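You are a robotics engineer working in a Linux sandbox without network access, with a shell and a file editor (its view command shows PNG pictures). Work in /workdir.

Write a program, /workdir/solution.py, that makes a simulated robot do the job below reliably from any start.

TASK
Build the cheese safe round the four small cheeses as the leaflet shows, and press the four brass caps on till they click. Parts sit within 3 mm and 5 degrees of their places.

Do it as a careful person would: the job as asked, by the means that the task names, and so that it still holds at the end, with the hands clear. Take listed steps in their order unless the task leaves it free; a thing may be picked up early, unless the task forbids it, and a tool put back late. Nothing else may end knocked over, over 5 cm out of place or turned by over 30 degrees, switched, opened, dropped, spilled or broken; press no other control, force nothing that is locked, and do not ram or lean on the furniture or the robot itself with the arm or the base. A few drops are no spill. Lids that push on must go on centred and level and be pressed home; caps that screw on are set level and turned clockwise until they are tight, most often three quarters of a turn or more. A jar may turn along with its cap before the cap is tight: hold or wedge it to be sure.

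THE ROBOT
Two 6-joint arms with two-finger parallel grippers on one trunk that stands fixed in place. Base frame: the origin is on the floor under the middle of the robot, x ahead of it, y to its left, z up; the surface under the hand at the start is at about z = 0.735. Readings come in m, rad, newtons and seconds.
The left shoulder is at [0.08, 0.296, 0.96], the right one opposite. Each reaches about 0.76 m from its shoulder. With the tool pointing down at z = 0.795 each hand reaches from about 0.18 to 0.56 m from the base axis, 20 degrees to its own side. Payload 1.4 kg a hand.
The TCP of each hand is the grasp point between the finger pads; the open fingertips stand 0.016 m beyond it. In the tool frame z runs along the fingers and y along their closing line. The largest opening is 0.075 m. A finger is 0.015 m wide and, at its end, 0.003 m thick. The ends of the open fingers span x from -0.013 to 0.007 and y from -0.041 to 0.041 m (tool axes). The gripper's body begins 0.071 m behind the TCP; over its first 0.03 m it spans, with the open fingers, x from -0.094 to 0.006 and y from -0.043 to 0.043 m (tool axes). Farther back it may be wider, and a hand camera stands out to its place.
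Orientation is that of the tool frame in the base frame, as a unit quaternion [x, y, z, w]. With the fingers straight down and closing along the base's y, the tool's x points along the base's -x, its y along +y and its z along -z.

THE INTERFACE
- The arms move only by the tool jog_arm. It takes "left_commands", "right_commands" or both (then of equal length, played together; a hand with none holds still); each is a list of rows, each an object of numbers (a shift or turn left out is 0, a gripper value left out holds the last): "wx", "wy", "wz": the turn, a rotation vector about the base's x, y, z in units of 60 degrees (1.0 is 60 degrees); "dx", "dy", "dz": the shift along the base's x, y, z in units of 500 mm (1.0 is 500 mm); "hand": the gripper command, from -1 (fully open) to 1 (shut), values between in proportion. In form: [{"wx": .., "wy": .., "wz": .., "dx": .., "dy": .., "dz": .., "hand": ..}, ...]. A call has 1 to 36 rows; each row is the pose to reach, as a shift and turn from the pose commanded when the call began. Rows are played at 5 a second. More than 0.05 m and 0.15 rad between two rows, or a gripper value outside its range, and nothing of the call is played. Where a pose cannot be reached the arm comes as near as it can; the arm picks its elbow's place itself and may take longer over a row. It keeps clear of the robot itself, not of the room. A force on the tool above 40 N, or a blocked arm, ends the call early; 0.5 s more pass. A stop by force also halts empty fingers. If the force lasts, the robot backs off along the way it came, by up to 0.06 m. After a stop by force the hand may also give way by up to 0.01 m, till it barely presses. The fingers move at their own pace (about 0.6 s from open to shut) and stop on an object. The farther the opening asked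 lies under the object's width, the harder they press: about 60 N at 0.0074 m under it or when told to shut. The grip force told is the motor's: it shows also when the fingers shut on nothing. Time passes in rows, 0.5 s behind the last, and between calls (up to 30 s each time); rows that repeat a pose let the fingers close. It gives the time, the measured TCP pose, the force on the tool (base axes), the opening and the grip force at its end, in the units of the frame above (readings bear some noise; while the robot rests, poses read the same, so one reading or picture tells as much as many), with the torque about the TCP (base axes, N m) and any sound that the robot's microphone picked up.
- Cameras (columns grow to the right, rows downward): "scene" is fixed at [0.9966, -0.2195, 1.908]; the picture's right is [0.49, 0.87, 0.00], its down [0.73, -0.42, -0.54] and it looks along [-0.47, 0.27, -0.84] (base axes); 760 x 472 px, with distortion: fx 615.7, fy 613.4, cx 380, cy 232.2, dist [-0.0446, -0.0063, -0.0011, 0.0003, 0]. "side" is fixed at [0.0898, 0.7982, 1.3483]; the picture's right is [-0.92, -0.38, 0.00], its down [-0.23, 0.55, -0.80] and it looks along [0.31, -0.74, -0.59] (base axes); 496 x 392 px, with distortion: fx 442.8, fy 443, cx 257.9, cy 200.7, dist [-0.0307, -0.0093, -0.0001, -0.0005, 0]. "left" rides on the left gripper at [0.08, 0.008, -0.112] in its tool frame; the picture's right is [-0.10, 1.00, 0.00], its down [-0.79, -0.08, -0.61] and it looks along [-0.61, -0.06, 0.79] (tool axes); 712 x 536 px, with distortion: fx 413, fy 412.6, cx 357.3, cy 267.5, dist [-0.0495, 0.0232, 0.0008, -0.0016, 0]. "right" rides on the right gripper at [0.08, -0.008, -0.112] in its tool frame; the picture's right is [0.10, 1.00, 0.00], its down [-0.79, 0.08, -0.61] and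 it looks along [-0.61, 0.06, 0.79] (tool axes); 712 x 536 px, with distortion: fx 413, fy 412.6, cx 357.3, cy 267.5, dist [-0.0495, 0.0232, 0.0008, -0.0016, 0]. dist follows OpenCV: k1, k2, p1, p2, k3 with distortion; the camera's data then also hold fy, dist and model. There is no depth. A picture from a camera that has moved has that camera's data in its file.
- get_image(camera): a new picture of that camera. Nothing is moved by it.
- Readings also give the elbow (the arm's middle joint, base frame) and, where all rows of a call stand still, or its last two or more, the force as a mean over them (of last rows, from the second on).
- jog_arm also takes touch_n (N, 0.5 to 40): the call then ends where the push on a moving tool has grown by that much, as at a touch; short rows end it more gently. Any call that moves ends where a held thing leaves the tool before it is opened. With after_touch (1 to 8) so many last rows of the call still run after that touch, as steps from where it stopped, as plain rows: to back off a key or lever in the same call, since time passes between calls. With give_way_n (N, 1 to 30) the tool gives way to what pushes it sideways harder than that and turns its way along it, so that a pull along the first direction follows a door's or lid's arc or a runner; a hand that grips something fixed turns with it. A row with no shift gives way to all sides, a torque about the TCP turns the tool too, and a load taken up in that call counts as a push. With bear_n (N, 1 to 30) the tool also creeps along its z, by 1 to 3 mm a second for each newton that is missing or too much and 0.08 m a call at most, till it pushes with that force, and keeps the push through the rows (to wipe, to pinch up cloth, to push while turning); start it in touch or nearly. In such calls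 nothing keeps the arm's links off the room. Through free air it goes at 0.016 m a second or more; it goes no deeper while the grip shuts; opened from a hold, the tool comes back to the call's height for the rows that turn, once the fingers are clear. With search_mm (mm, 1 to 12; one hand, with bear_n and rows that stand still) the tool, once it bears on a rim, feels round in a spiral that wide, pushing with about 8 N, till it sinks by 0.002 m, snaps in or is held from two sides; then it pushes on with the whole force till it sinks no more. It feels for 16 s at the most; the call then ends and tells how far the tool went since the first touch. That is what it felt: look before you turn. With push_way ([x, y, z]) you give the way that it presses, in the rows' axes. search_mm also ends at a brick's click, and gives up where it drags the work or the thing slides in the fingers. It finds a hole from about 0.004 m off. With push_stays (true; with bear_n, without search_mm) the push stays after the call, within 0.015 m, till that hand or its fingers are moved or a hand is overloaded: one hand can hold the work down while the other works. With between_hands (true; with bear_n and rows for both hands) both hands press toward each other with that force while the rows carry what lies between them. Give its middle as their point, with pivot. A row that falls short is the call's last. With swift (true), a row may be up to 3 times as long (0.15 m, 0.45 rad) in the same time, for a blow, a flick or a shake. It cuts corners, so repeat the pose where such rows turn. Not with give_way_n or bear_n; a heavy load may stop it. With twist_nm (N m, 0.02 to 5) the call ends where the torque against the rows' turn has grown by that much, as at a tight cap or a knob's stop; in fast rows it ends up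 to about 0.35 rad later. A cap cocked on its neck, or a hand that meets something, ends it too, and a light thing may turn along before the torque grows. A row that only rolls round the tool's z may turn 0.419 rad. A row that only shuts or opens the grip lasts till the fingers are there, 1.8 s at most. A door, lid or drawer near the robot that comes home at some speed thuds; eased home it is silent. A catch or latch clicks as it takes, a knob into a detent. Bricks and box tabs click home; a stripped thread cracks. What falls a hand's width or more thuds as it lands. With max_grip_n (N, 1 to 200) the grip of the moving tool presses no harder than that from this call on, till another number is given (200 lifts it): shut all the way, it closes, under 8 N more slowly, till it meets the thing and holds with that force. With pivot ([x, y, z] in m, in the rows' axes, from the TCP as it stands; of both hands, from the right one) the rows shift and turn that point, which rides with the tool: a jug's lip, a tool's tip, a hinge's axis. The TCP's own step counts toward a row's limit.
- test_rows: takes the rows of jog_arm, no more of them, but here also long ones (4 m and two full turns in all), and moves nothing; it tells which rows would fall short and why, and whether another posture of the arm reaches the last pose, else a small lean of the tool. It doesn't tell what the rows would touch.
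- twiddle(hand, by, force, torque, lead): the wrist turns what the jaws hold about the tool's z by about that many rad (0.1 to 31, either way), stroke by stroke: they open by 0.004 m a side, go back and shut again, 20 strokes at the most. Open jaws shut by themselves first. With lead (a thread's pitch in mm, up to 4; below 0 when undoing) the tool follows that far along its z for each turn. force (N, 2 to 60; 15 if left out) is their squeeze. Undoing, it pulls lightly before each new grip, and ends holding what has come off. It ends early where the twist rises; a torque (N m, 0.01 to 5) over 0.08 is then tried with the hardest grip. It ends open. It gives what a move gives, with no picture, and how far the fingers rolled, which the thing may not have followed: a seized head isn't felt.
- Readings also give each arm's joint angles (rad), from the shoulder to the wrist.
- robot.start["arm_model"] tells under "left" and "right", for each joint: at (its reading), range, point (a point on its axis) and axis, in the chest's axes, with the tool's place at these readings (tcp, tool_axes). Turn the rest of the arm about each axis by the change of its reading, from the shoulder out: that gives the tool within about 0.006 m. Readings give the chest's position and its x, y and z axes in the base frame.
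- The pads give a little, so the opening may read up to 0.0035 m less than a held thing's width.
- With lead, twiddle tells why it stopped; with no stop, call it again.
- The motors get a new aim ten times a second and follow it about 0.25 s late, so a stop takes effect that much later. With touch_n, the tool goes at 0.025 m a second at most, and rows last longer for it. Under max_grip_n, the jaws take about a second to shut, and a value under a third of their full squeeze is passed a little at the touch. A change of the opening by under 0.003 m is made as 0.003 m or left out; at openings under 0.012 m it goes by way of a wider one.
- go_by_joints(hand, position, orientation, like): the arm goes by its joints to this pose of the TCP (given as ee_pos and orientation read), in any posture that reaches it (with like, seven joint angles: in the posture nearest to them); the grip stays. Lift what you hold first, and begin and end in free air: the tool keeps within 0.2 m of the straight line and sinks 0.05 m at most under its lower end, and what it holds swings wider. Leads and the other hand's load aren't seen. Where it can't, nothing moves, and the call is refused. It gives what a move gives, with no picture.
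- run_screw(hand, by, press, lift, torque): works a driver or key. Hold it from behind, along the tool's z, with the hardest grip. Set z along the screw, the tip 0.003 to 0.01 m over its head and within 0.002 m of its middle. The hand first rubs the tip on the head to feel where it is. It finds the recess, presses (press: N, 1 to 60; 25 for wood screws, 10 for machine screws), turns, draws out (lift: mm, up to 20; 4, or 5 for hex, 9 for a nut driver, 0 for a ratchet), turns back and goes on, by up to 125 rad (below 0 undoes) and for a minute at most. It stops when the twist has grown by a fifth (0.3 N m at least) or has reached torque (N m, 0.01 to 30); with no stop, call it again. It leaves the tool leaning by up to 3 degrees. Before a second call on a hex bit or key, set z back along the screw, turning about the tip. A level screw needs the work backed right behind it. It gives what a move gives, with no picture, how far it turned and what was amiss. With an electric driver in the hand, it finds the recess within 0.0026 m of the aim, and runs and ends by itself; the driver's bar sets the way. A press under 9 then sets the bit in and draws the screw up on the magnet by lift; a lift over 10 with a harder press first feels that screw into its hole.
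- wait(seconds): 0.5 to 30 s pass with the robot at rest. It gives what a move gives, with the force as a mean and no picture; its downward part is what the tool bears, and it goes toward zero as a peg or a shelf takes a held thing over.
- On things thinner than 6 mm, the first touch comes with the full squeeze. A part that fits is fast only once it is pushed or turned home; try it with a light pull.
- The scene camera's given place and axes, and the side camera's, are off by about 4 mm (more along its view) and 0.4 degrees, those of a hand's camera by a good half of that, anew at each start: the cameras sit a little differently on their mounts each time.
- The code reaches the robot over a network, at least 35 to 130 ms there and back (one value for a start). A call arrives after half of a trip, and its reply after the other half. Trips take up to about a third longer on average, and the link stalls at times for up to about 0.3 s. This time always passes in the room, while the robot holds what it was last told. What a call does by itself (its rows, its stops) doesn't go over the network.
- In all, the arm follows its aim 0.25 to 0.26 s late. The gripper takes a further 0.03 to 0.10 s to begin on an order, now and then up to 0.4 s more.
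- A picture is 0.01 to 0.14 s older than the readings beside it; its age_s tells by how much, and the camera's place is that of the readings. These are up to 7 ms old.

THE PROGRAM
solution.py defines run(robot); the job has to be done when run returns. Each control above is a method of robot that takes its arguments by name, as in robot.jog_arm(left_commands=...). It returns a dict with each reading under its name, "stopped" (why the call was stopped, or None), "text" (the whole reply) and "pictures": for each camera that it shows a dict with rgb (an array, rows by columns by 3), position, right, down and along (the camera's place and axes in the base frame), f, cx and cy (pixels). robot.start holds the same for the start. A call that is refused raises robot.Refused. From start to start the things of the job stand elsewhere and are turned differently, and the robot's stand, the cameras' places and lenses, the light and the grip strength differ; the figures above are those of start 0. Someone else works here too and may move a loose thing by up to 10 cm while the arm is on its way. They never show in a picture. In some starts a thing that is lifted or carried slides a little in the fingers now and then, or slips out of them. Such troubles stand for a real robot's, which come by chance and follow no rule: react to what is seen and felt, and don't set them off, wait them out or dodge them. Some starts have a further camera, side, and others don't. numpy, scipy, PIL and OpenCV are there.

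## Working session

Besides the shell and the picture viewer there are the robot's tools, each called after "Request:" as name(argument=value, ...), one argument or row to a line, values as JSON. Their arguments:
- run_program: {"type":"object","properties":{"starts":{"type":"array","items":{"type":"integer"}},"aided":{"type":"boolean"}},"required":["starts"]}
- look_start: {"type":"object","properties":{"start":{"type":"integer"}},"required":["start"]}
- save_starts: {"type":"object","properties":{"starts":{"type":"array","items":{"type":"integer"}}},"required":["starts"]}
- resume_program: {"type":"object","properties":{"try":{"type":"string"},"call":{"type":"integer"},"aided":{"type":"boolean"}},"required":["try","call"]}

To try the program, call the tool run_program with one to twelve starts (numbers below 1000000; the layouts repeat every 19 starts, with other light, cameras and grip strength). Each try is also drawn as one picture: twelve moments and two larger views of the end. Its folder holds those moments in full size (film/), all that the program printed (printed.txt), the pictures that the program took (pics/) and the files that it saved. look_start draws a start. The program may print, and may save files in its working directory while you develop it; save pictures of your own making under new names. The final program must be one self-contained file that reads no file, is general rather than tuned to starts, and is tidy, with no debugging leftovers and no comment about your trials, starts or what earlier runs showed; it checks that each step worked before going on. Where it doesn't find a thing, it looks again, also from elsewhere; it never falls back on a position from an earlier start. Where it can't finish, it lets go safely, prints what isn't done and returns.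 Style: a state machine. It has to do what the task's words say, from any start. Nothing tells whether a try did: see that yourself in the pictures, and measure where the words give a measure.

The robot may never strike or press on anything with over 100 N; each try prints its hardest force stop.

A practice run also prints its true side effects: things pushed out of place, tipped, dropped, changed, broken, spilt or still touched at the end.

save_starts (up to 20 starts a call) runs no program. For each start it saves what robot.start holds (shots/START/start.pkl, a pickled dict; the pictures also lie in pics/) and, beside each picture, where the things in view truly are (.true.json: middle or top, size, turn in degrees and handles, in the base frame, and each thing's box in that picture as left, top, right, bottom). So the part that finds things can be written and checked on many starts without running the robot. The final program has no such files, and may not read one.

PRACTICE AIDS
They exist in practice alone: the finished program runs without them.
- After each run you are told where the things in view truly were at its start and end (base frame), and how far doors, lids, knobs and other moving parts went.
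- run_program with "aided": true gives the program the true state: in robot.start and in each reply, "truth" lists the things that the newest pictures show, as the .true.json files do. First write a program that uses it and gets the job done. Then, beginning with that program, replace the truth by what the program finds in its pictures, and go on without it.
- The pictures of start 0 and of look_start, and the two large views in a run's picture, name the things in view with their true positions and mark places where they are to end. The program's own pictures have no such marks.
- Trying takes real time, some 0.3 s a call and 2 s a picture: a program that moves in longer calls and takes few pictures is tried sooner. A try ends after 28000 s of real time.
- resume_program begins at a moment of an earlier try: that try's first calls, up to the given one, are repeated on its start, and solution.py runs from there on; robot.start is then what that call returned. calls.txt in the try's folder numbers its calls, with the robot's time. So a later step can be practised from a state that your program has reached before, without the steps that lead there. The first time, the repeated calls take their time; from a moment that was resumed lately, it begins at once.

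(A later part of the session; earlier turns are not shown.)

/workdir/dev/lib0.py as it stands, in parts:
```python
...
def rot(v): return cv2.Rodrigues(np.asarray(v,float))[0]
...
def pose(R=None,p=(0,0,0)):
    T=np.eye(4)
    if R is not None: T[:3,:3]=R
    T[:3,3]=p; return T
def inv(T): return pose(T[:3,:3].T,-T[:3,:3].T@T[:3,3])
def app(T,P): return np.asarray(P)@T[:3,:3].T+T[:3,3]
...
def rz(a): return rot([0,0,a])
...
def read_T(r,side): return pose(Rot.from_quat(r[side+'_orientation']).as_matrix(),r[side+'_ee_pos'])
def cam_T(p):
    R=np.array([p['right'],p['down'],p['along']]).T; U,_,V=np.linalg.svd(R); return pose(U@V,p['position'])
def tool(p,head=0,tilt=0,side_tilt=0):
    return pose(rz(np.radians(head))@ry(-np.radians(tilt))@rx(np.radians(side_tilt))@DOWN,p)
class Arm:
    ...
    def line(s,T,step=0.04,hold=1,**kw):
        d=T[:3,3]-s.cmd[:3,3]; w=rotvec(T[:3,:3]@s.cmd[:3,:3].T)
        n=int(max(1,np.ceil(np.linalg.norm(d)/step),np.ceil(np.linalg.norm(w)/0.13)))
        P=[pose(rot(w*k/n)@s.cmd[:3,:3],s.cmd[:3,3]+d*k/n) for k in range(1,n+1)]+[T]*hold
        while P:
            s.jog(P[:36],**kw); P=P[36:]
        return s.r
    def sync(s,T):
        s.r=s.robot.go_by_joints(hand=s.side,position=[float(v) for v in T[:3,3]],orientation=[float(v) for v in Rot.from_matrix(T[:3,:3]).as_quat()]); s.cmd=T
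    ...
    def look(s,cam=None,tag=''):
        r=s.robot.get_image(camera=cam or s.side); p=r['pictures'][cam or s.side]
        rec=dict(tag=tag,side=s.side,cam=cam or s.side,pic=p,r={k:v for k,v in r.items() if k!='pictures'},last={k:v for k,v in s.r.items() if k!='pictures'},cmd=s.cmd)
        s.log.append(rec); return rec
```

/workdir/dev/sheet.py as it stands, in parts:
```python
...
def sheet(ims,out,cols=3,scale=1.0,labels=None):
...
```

View /workdir/v/a.png

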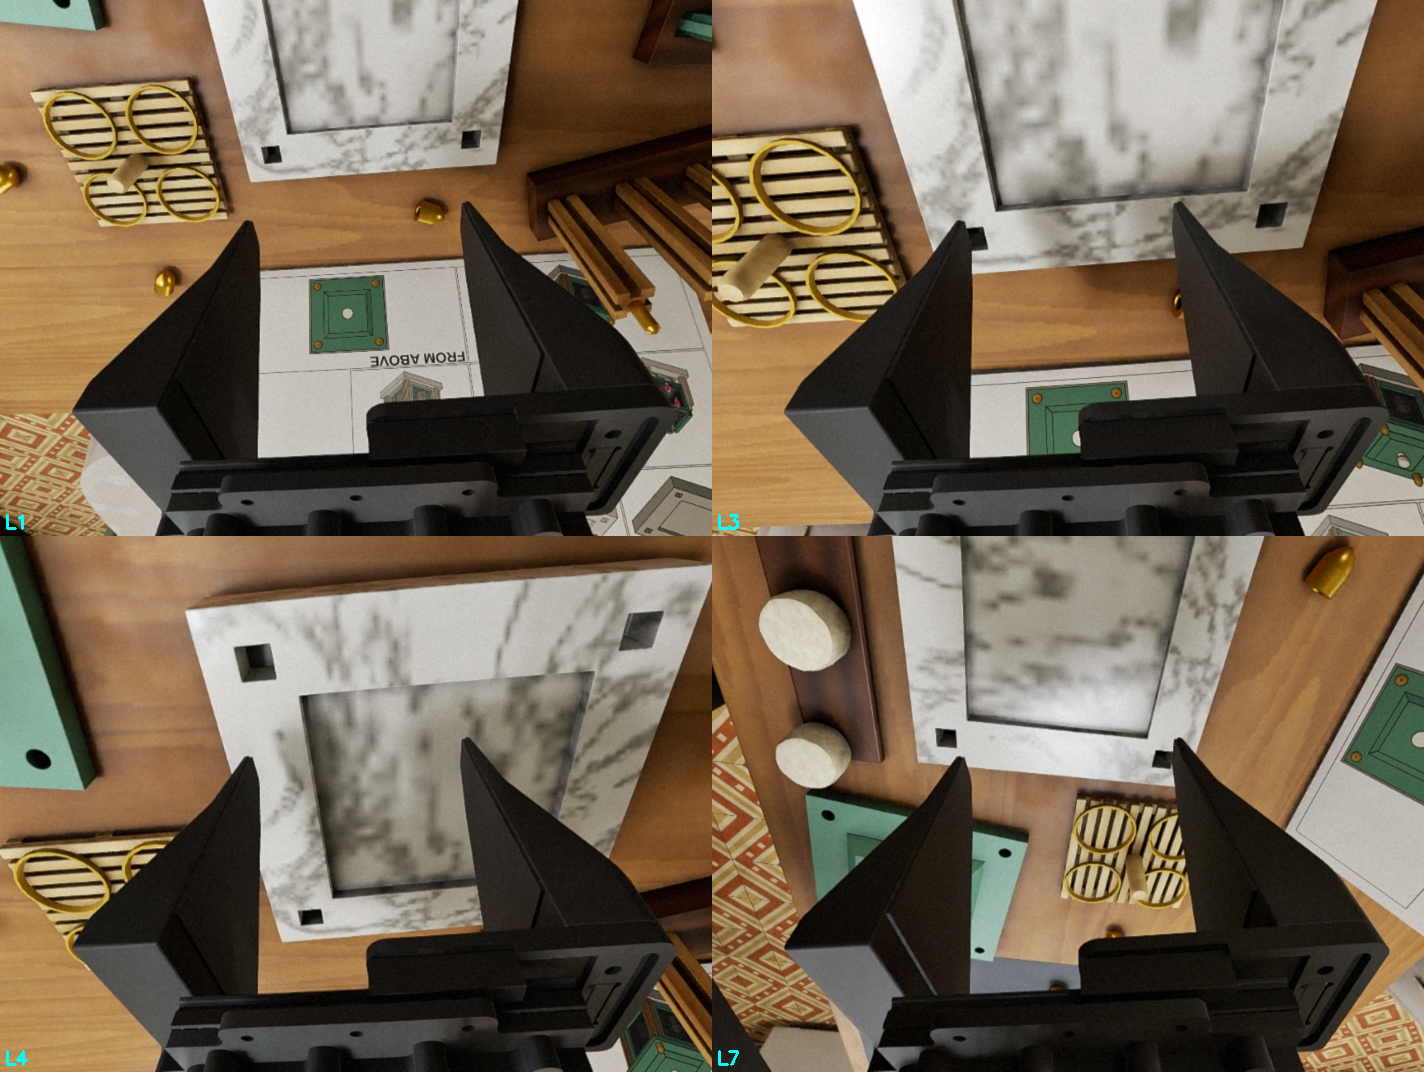

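View /workdir/v/b.png

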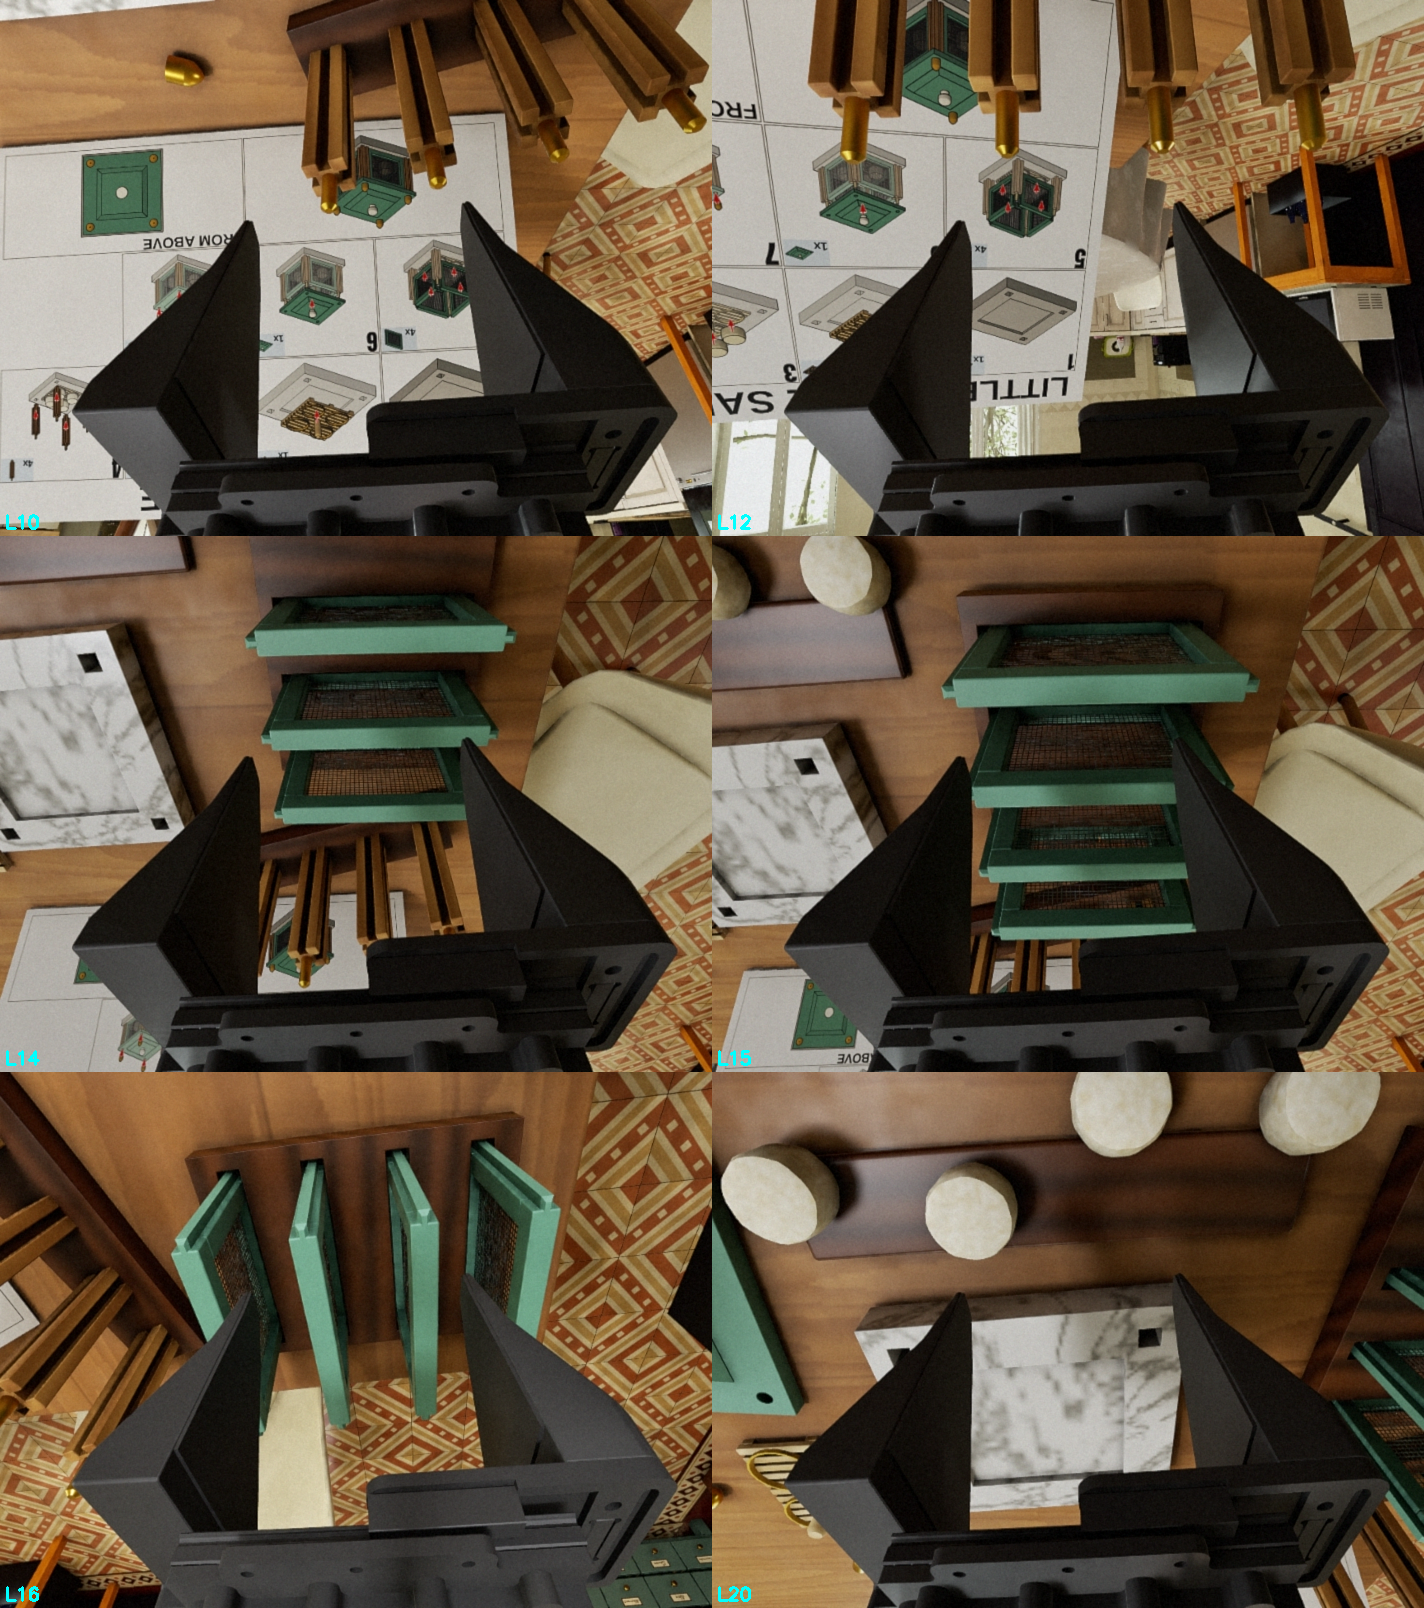

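View /workdir/v/c.png

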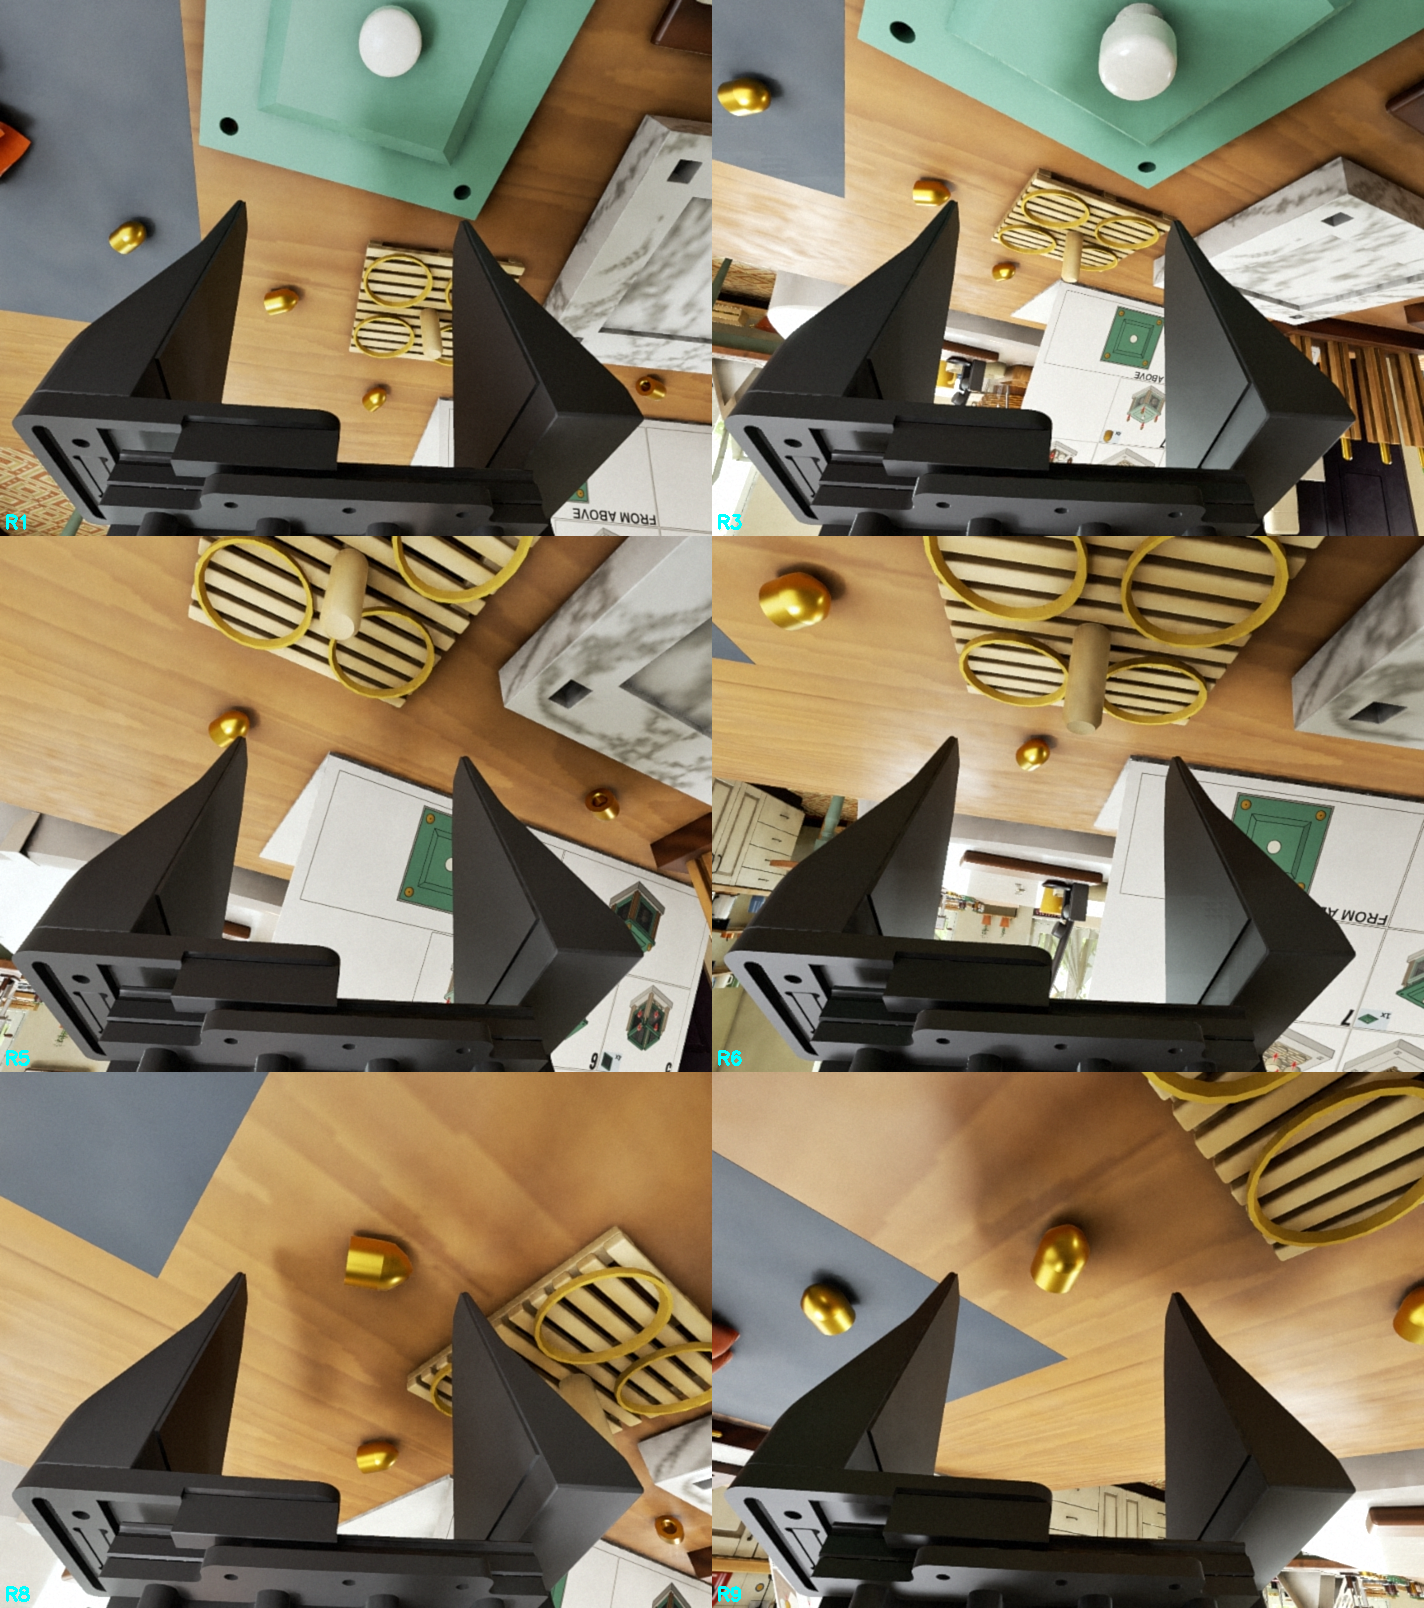

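View /workdir/v/d.png

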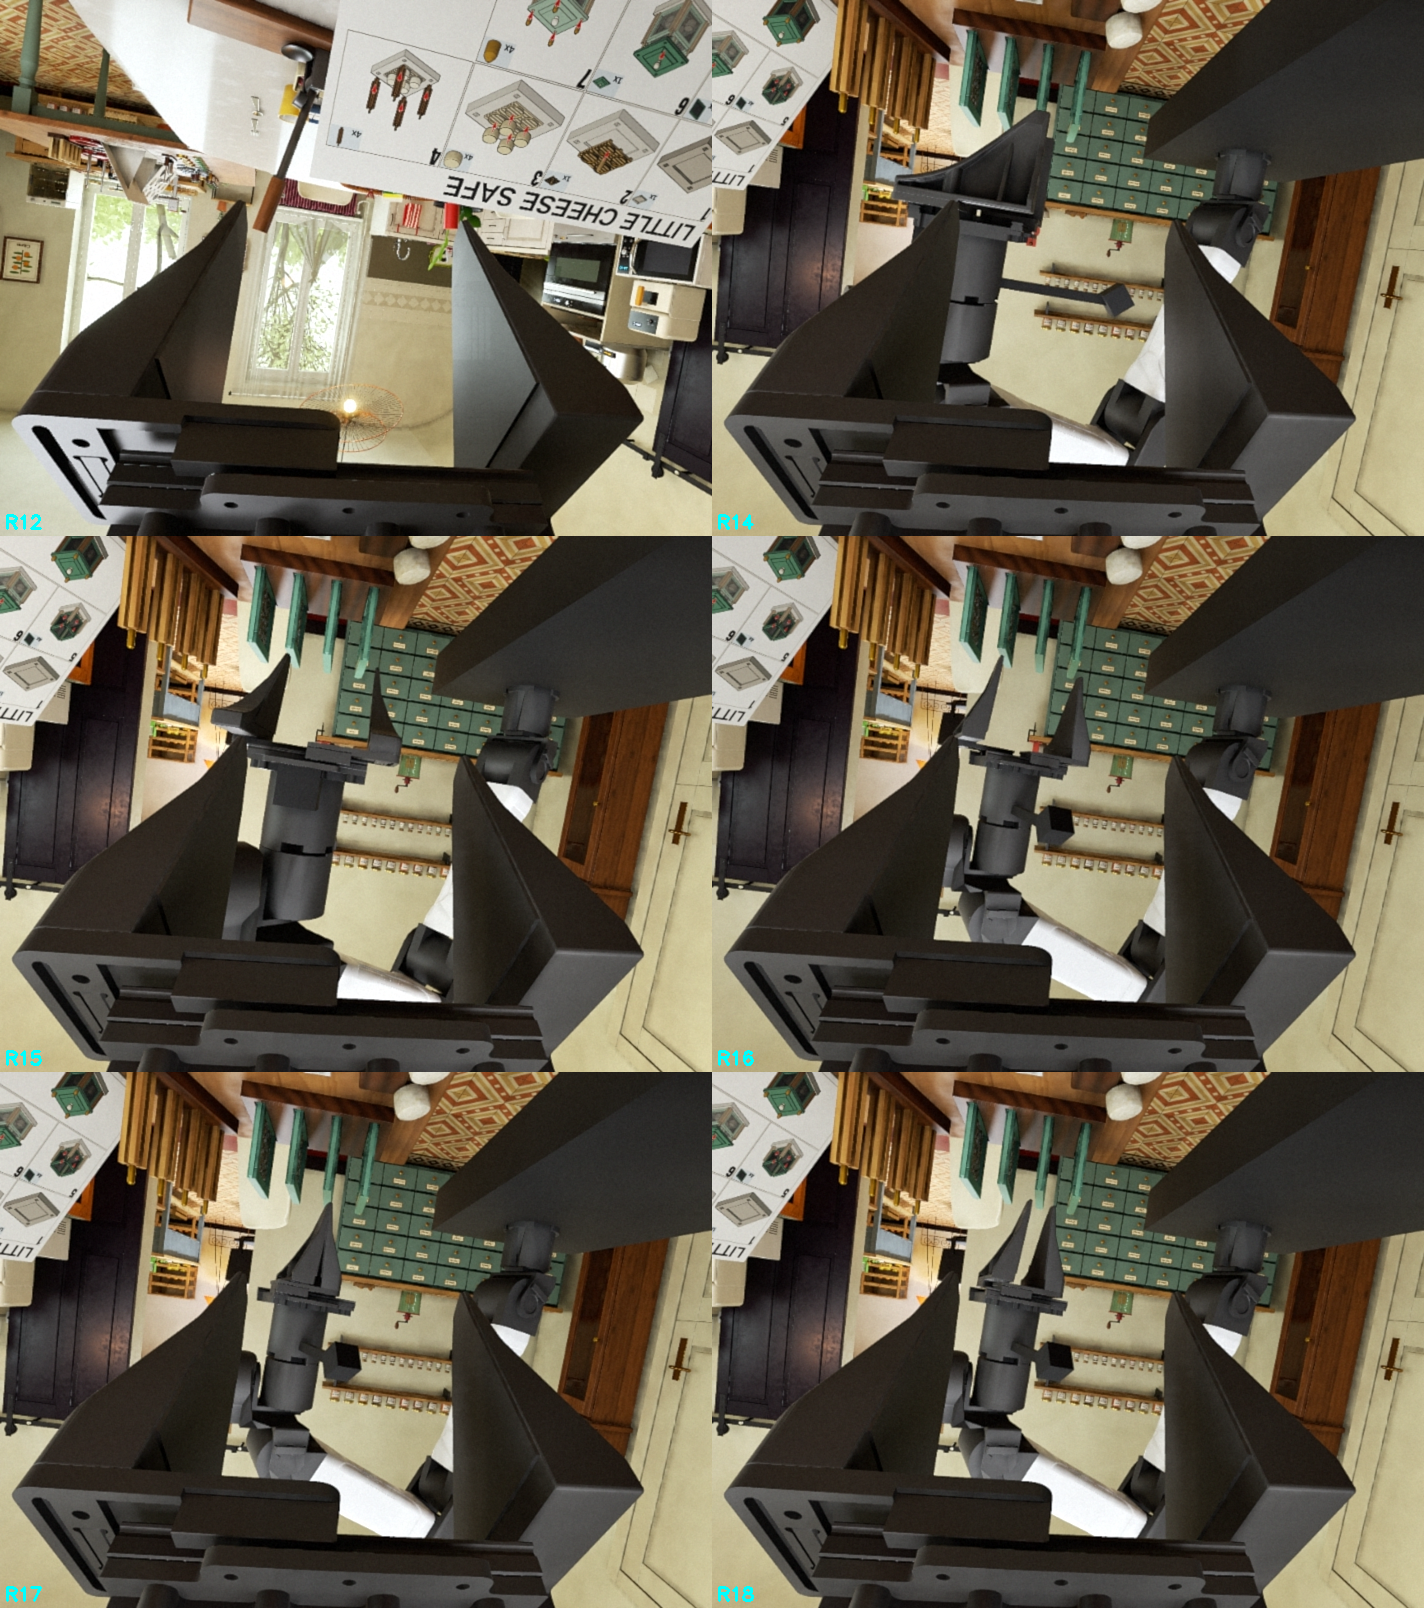

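```bash
cd /workdir; cat > dev/zoom.py <<'EOF'
import cv2,numpy as np
def crop(im,x0,y0,x1,y1,s,gamma=1.0,grid=10):
    c=cv2.resize(im[y0:y1,x0:x1],None,fx=s,fy=s,interpolation=cv2.INTER_CUBIC)
    if gamma!=1: c=(255*(c/255.)**gamma).astype(np.uint8)
    c=np.ascontiguousarray(c)
    if grid:
        for x in range(-(-x0//grid)*grid,x1,grid):
            X=int((x-x0+.5)*s); cv2.line(c,(X,0),(X,6),(255,0,255),1)
            if x%(2*grid)==0: cv2.putText(c,str(x),(X-10,17),0,0.35,(255,0,255),1)
        for y in range(-(-y0//grid)*grid,y1,grid):
            Y=int((y-y0+.5)*s); cv2.line(c,(0,Y),(6,Y),(255,0,255),1)
            if y%(2*grid)==0: cv2.putText(c,str(y),(8,Y+4),0,0.35,(255,0,255),1)
    return c
EOF
cat > dev/t.py <<'EOF'
import sys; sys.path.insert(0,'/workdir/dev')
from lib0 import *; from sheet import sheet; from zoom import crop
d=pickle.load(open('runs/004_start0/log.pkl','rb'))
L,R=d['L'],d['R']
g=lambda l,i:l[i]['pic']['rgb']
sheet([crop(g(L,4),215,85,315,170,5,.7),crop(g(L,10),280,20,480,220,2.5,.7),crop(g(L,12),230,40,350,170,4,.7),crop(g(L,16),370,60,470,180,4.5,.7),crop(g(R,5),570,235,640,300,7,.7),crop(g(R,8),335,145,425,230,5.5,.7)],'v/a.png',cols=3)
EOF
python3 dev/t.py
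```

```text
(no output)
```

View /workdir/v/a.png

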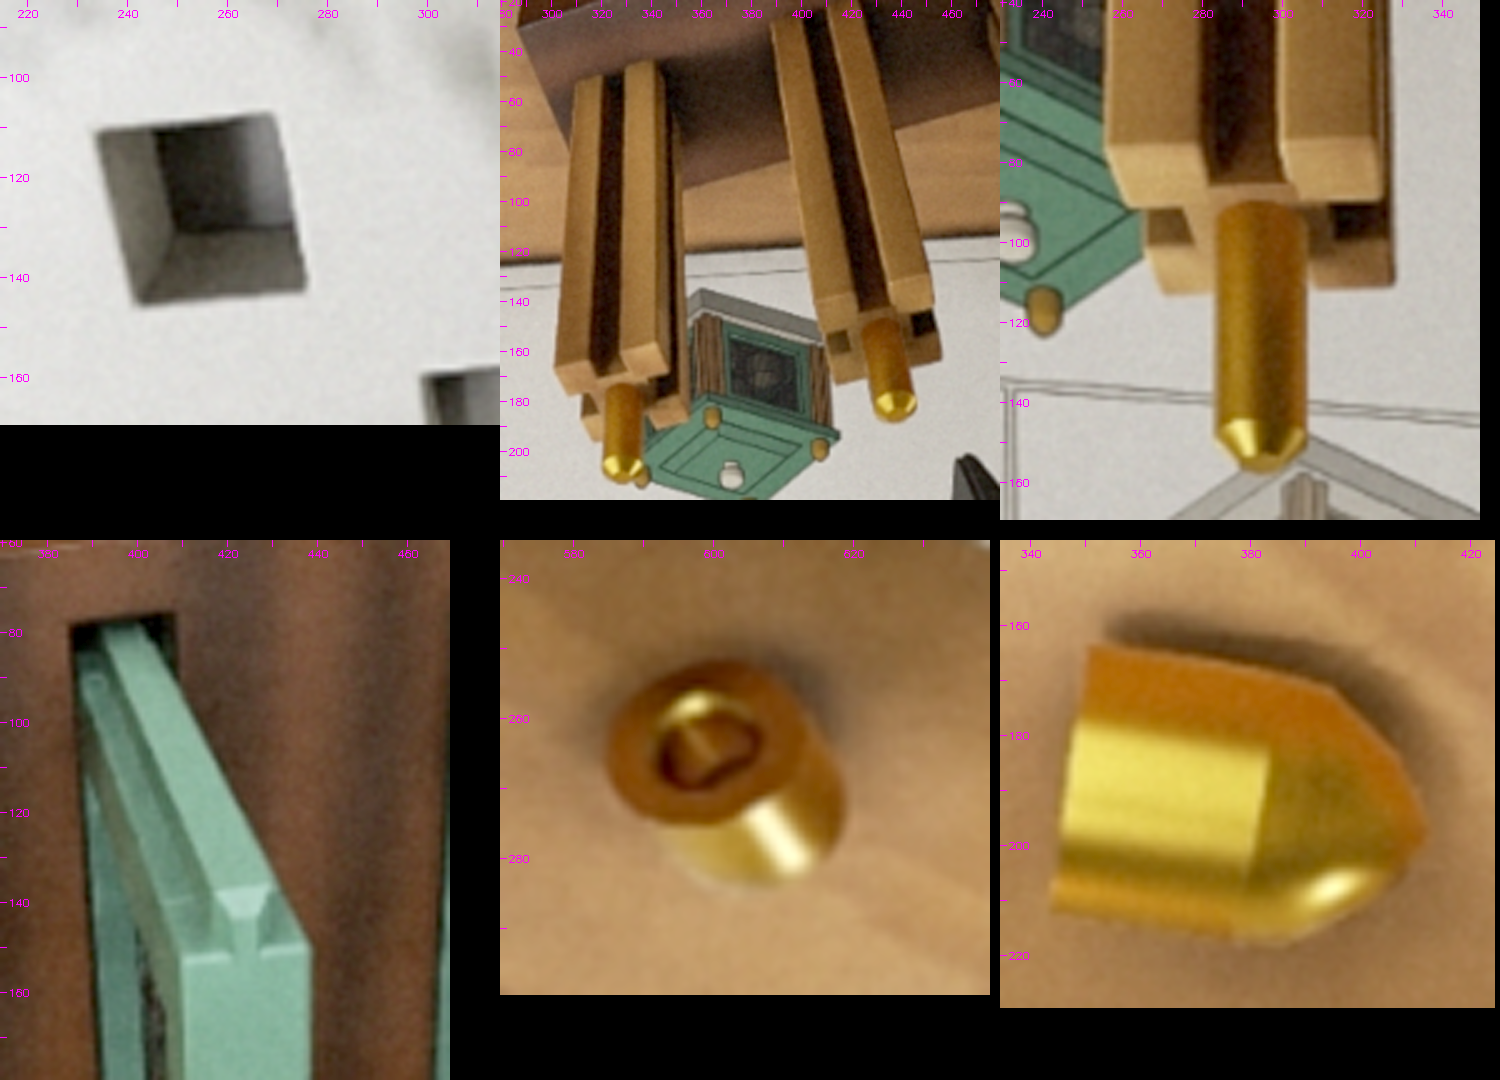

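```bash
cd /workdir; cat > dev/fit0.py <<'EOF'
from lib0 import *
from scipy.optimize import least_squares
def proj(p,Pc):
    z=np.maximum(Pc[...,2],1e-3); x=Pc[...,0]/z; y=Pc[...,1]/z; k1,k2,p1,p2,_=p['dist']; r=np.minimum(x*x+y*y,2.0)
    d=1+k1*r+k2*r*r
    return np.stack([p['f']*(x*d+2*p1*x*y+p2*(r+2*x*x))+p['cx'],p['fy']*(y*d+p1*(r+2*y*y)+2*p2*x*y)+p['cy']],-1)-OFF
OFF=0.0
def rays(p,uv):
    K=np.array([[p['f'],0,p['cx']],[0,p['fy'],p['cy']],[0,0,1]])
    n=cv2.undistortPoints(np.asarray(uv,float).reshape(-1,1,2)+OFF,K,np.array(p['dist'])).reshape(-1,2)
    return np.c_[n,np.ones(len(n))]
def hit(p,T,uv,z):
    d=rays(p,uv)@T[:3,:3].T; return T[:3,3]+d*((z-T[2,3])/d[:,2])[:,None]
def seg(a,b,n,m=0.08):
    a=np.array(a,float);b=np.array(b,float); t=np.linspace(m,1-m,n)[:,None]
    return np.c_[a+(b-a)*t,np.tile((b-a)/np.linalg.norm(b-a),(n,1))]
def square(c,h,n,m=0.08):
    c=np.array(c,float); K=[c+h*np.array(k) for k in((1,1,0),(-1,1,0),(-1,-1,0),(1,-1,0))]
    return np.vstack([seg(K[i],K[(i+1)%4],n,m) for i in range(4)])
def circle(c,r,n):
    a=np.arange(n)*2*np.pi/n; return np.c_[c[0]+r*np.cos(a),c[1]+r*np.sin(a),np.full(n,c[2]),-np.sin(a),np.cos(a),0*a]
CORN=np.array([(1,1),(-1,1),(-1,-1),(1,-1)])
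def delta(v): return pose(rot(v[3:6]),v[:3])
def normals(p,Tco,E):
    uv=proj(p,app(Tco,E[:,:3])); t=proj(p,app(Tco,E[:,:3]+1e-4*E[:,3:6]))-uv
    t/=np.linalg.norm(t,axis=1,keepdims=True)+1e-12
    return uv,np.c_[-t[:,1],t[:,0]]
def profiles(img,uv,n,R,step=0.5):
    s=np.arange(-R,R+1e-6,step); t=np.c_[-n[:,1],n[:,0]]; acc=0
    for o in(-1,0,1):
        P=(uv[:,None]+n[:,None]*s[None,:,None]+t[:,None]*o).astype(np.float32)
        acc=acc+cv2.remap(img,P[...,0],P[...,1],cv2.INTER_LINEAR,borderMode=cv2.BORDER_REPLICATE)
    return s,acc/3
def edges(img,uv,n,R,sig):
    s,pr=profiles(img,uv,n,R+1.5)
    g=np.linalg.norm(pr[:,3:]+pr[:,2:-1]-pr[:,1:-2]-pr[:,:-3],axis=2)/2; s=(s[1:-2]+s[2:-1])/2
    pk=(g[:,1:-1]>=g[:,2:])&(g[:,1:-1]>g[:,:-2])
    sc=np.where(pk,np.minimum(g[:,1:-1],60)*np.exp(-s[1:-1]**2/2/sig**2),0); k=sc.argmax(1)+1; i=np.arange(len(k))
    a,b,c=g[i,k-1],g[i,k],g[i,k+1]
    return s[k]+0.5*np.clip(0.5*(a-c)/np.minimum(a-2*b+c,-1e-6),-1,1),np.where(sc.max(1)>0,b,0)
def draw(p,uv,col=(255,0,0),s=1,im=None,r=1):
    if im is None: im=cv2.resize(p['rgb'],None,fx=s,fy=s,interpolation=cv2.INTER_CUBIC)
    for u in uv:
        if abs(u).max()<3000: cv2.circle(im,tuple((((u+.5)*s-.5)*16).astype(int)),int(r*16),col,-1,cv2.LINE_AA,4)
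    return im
EOF
cat > dev/t.py <<'EOF'
import sys; sys.path.insert(0,'/workdir/dev')
from fit0 import *; from sheet import sheet; from zoom import crop
d=pickle.load(open('runs/004_start0/log.pkl','rb'))
L,R=d['L'],d['R']
B=pose(rz(np.radians(3)),[0.436,0.126,0.763]); RF=pose(rz(np.radians(-7)),[0.335,-0.116,0.735])
E=np.vstack([square([0,0,0],.09,30),square([0,0,0],.0565,20)]+[square([.07*a,.07*b,0],.006,4) for a,b in CORN])
E2=np.vstack([square([0,0,0.01],.086,30)]+[circle([.07*a,.07*b,0.01],.005,12) for a,b in CORN])
ims=[]
for l in [L[i] for i in(0,2,4,6,7,8)]+[R[0],R[1],R[4]]:
    p=l['pic']; T=inv(cam_T(p))
    im=draw(p,proj(p,app(T@B,E[:,:3]))); im=draw(p,proj(p,app(T@RF,E2[:,:3])),im=im); ims.append(im)
sheet(ims,'v/a.png',cols=3,scale=0.8)
EOF
python3 dev/t.py
```

```text
(no output)
```

View /workdir/v/a.png

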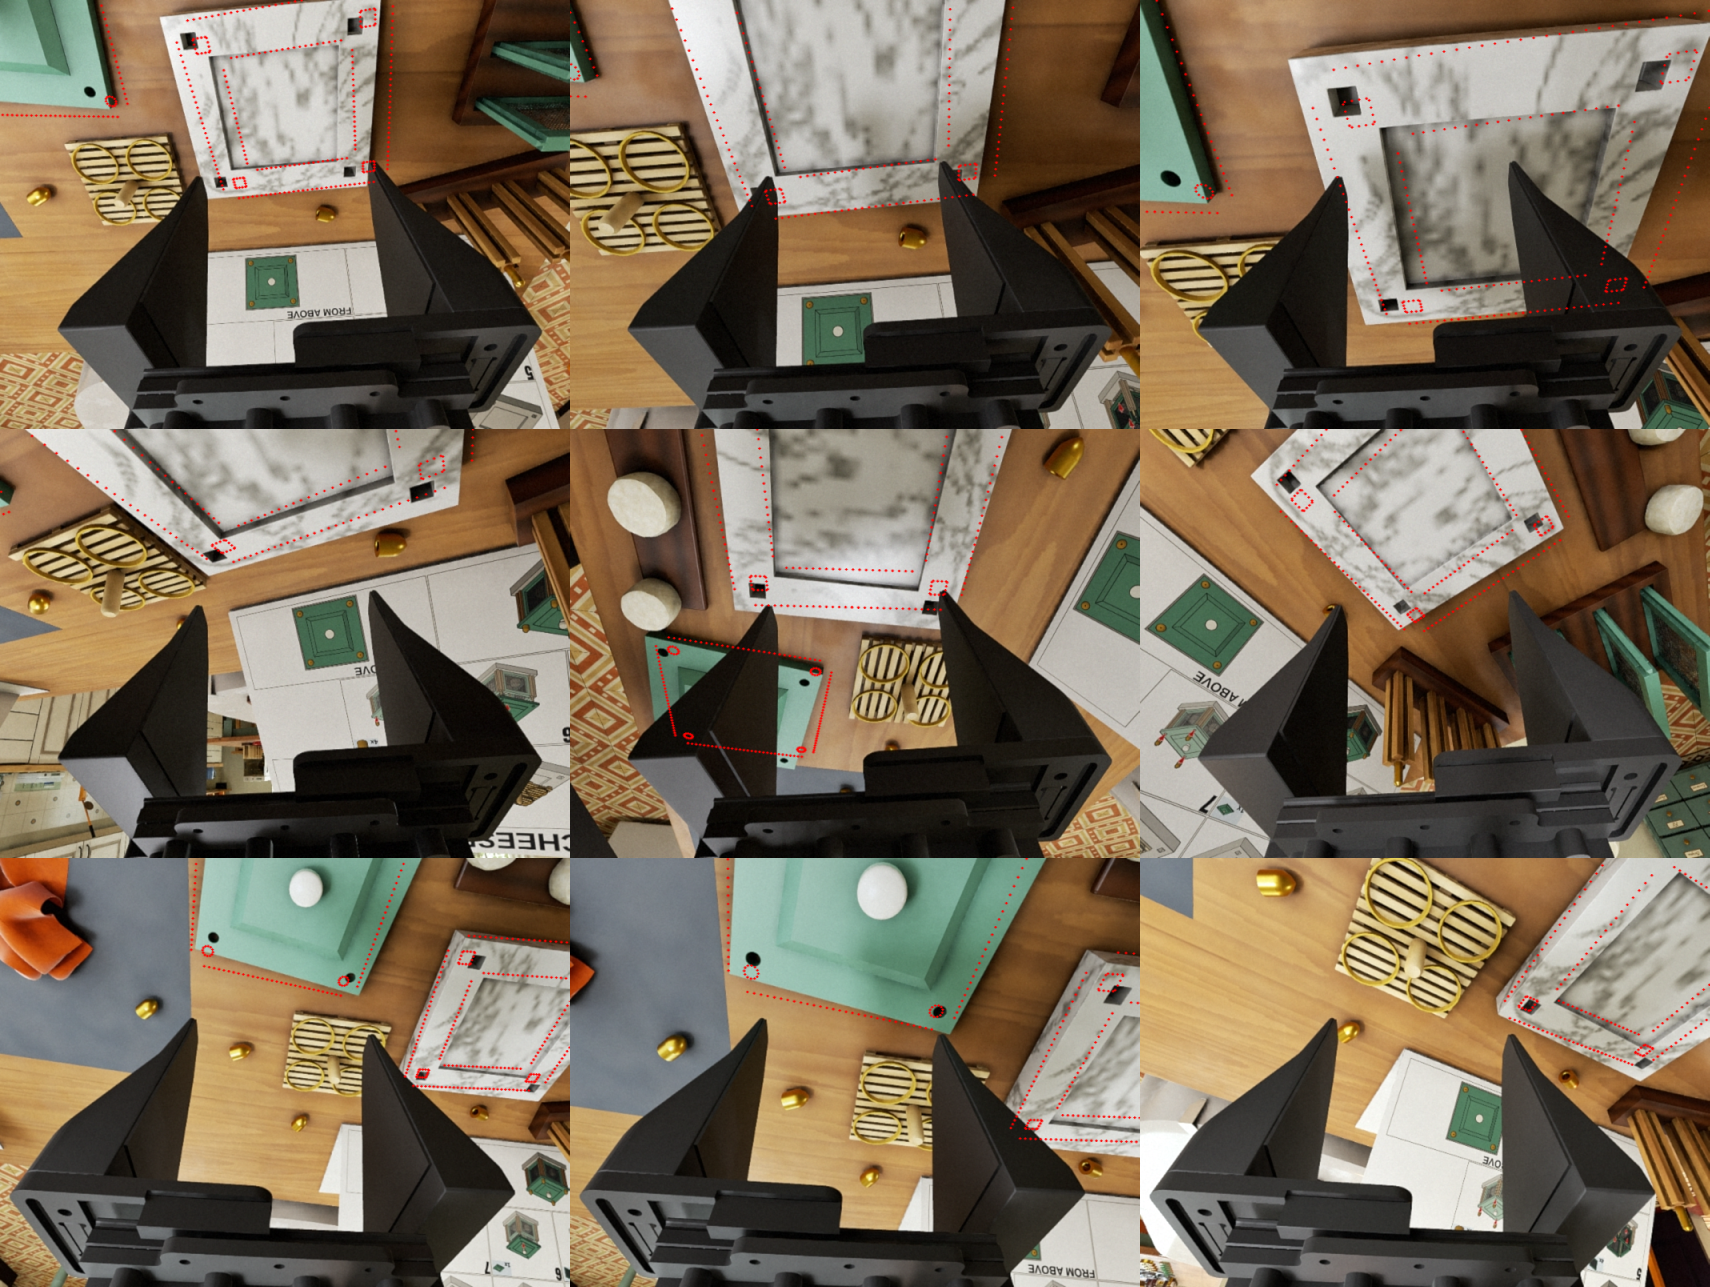

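```bash
cd /workdir; cat > solution.py <<'EOF'
import sys; sys.path.insert(0,'/workdir/dev')
from fit0 import *
def run(robot):
    rng=np.random.default_rng(1)
    base=[t for t in robot.start['truth'] if t['name']=='marble base'][0] if isinstance(robot.start['truth'],list) else None
    B=pose(rz(np.radians(base['yaw'])),np.array(base['centre'])+[0,0,0.014])
    socks=app(B,np.c_[CORN*0.07,np.zeros(4)])
    A={s:Arm(robot,s) for s in('left','right')}
    park={'left':tool([0.22,0.48,0.99],head=40),'right':tool([0.22,-0.48,0.99],head=-40)}
    for s in A: A[s].sync(A[s].cmd)
    body=np.array([[x,y,z] for x,z in((0,.016),(-.094,-.06),(0.0,-.07),(.1,-.11),(-.1,-.2),(0,-.2)) for y in(-.07,.07)])
    def joint_path(a,T):
        q0=ik(a.side,a.cmd); q1=ik(a.side,T); n=int(np.ceil(np.abs(q1-q0).sum()/0.12))+1
        return [fk(a.side,q0+(q1-q0)*k/n) for k in range(1,n+1)]
    def clear(T):
        P=app(T,body); return P[:,2].min()>0.80 and np.all((P[:,2]>0.92)|(P[:,1]<B[1,3]+0.09)) and P[:,0].max()<0.63 and P[:,0].min()>0.2
    def go(a,T):
        P=joint_path(a,T)+[T]
        while P: a.jog(P[:36]); P=P[36:]
    for s in A: go(A[s],park[s])
    for s in A:
        a=A[s]; p=robot.start['pictures'][s]; mount=inv(read_T(robot.start,s))@cam_T(p); sg=1 if s=='left' else -1
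        go(a,tool([0.35,0.15*sg,0.97]))
        n=0
        while n<22:
            T=tool([rng.uniform(.25,.6),rng.uniform(-.25,.35),rng.uniform(.82,1.1)],head=rng.uniform(-150,150),tilt=rng.uniform(-35,50),side_tilt=rng.uniform(-45,45))
            q=ik(s,T)
            if q is None or np.min(np.minimum(q-LO,HI-q))<0.15 or q[2]<0.55 or not clear(T): continue
            Pc=app(inv(T@mount),socks); uv=proj(p,Pc)
            if (Pc[:,2]<0).any() or ((uv[:,0]>30)&(uv[:,0]<680)&(uv[:,1]>15)&(uv[:,1]<230)).sum()<3: continue
            if not all(clear(t) for t in joint_path(a,T)): continue
            go(a,T); a.look(tag='pose'); n+=1
            if n%6==0:
                for d in ([0,0,.008],[0,0,-.008],[0,.008,0],[0,-.008,0],[.008,0,0],[-.008,0,0]):
                    a.jog([pose(T[:3,:3],T[:3,3]+d)]*2+[T]*2); a.look(tag='back'); print(s,d,a.err())
        go(a,tool([0.35,0.15*sg,0.97])); go(a,park[s])
    pickle.dump(dict(L=A['left'].log,R=A['right'].log,start=robot.start),open('log.pkl','wb'))
EOF
```

```text
(no output)
```

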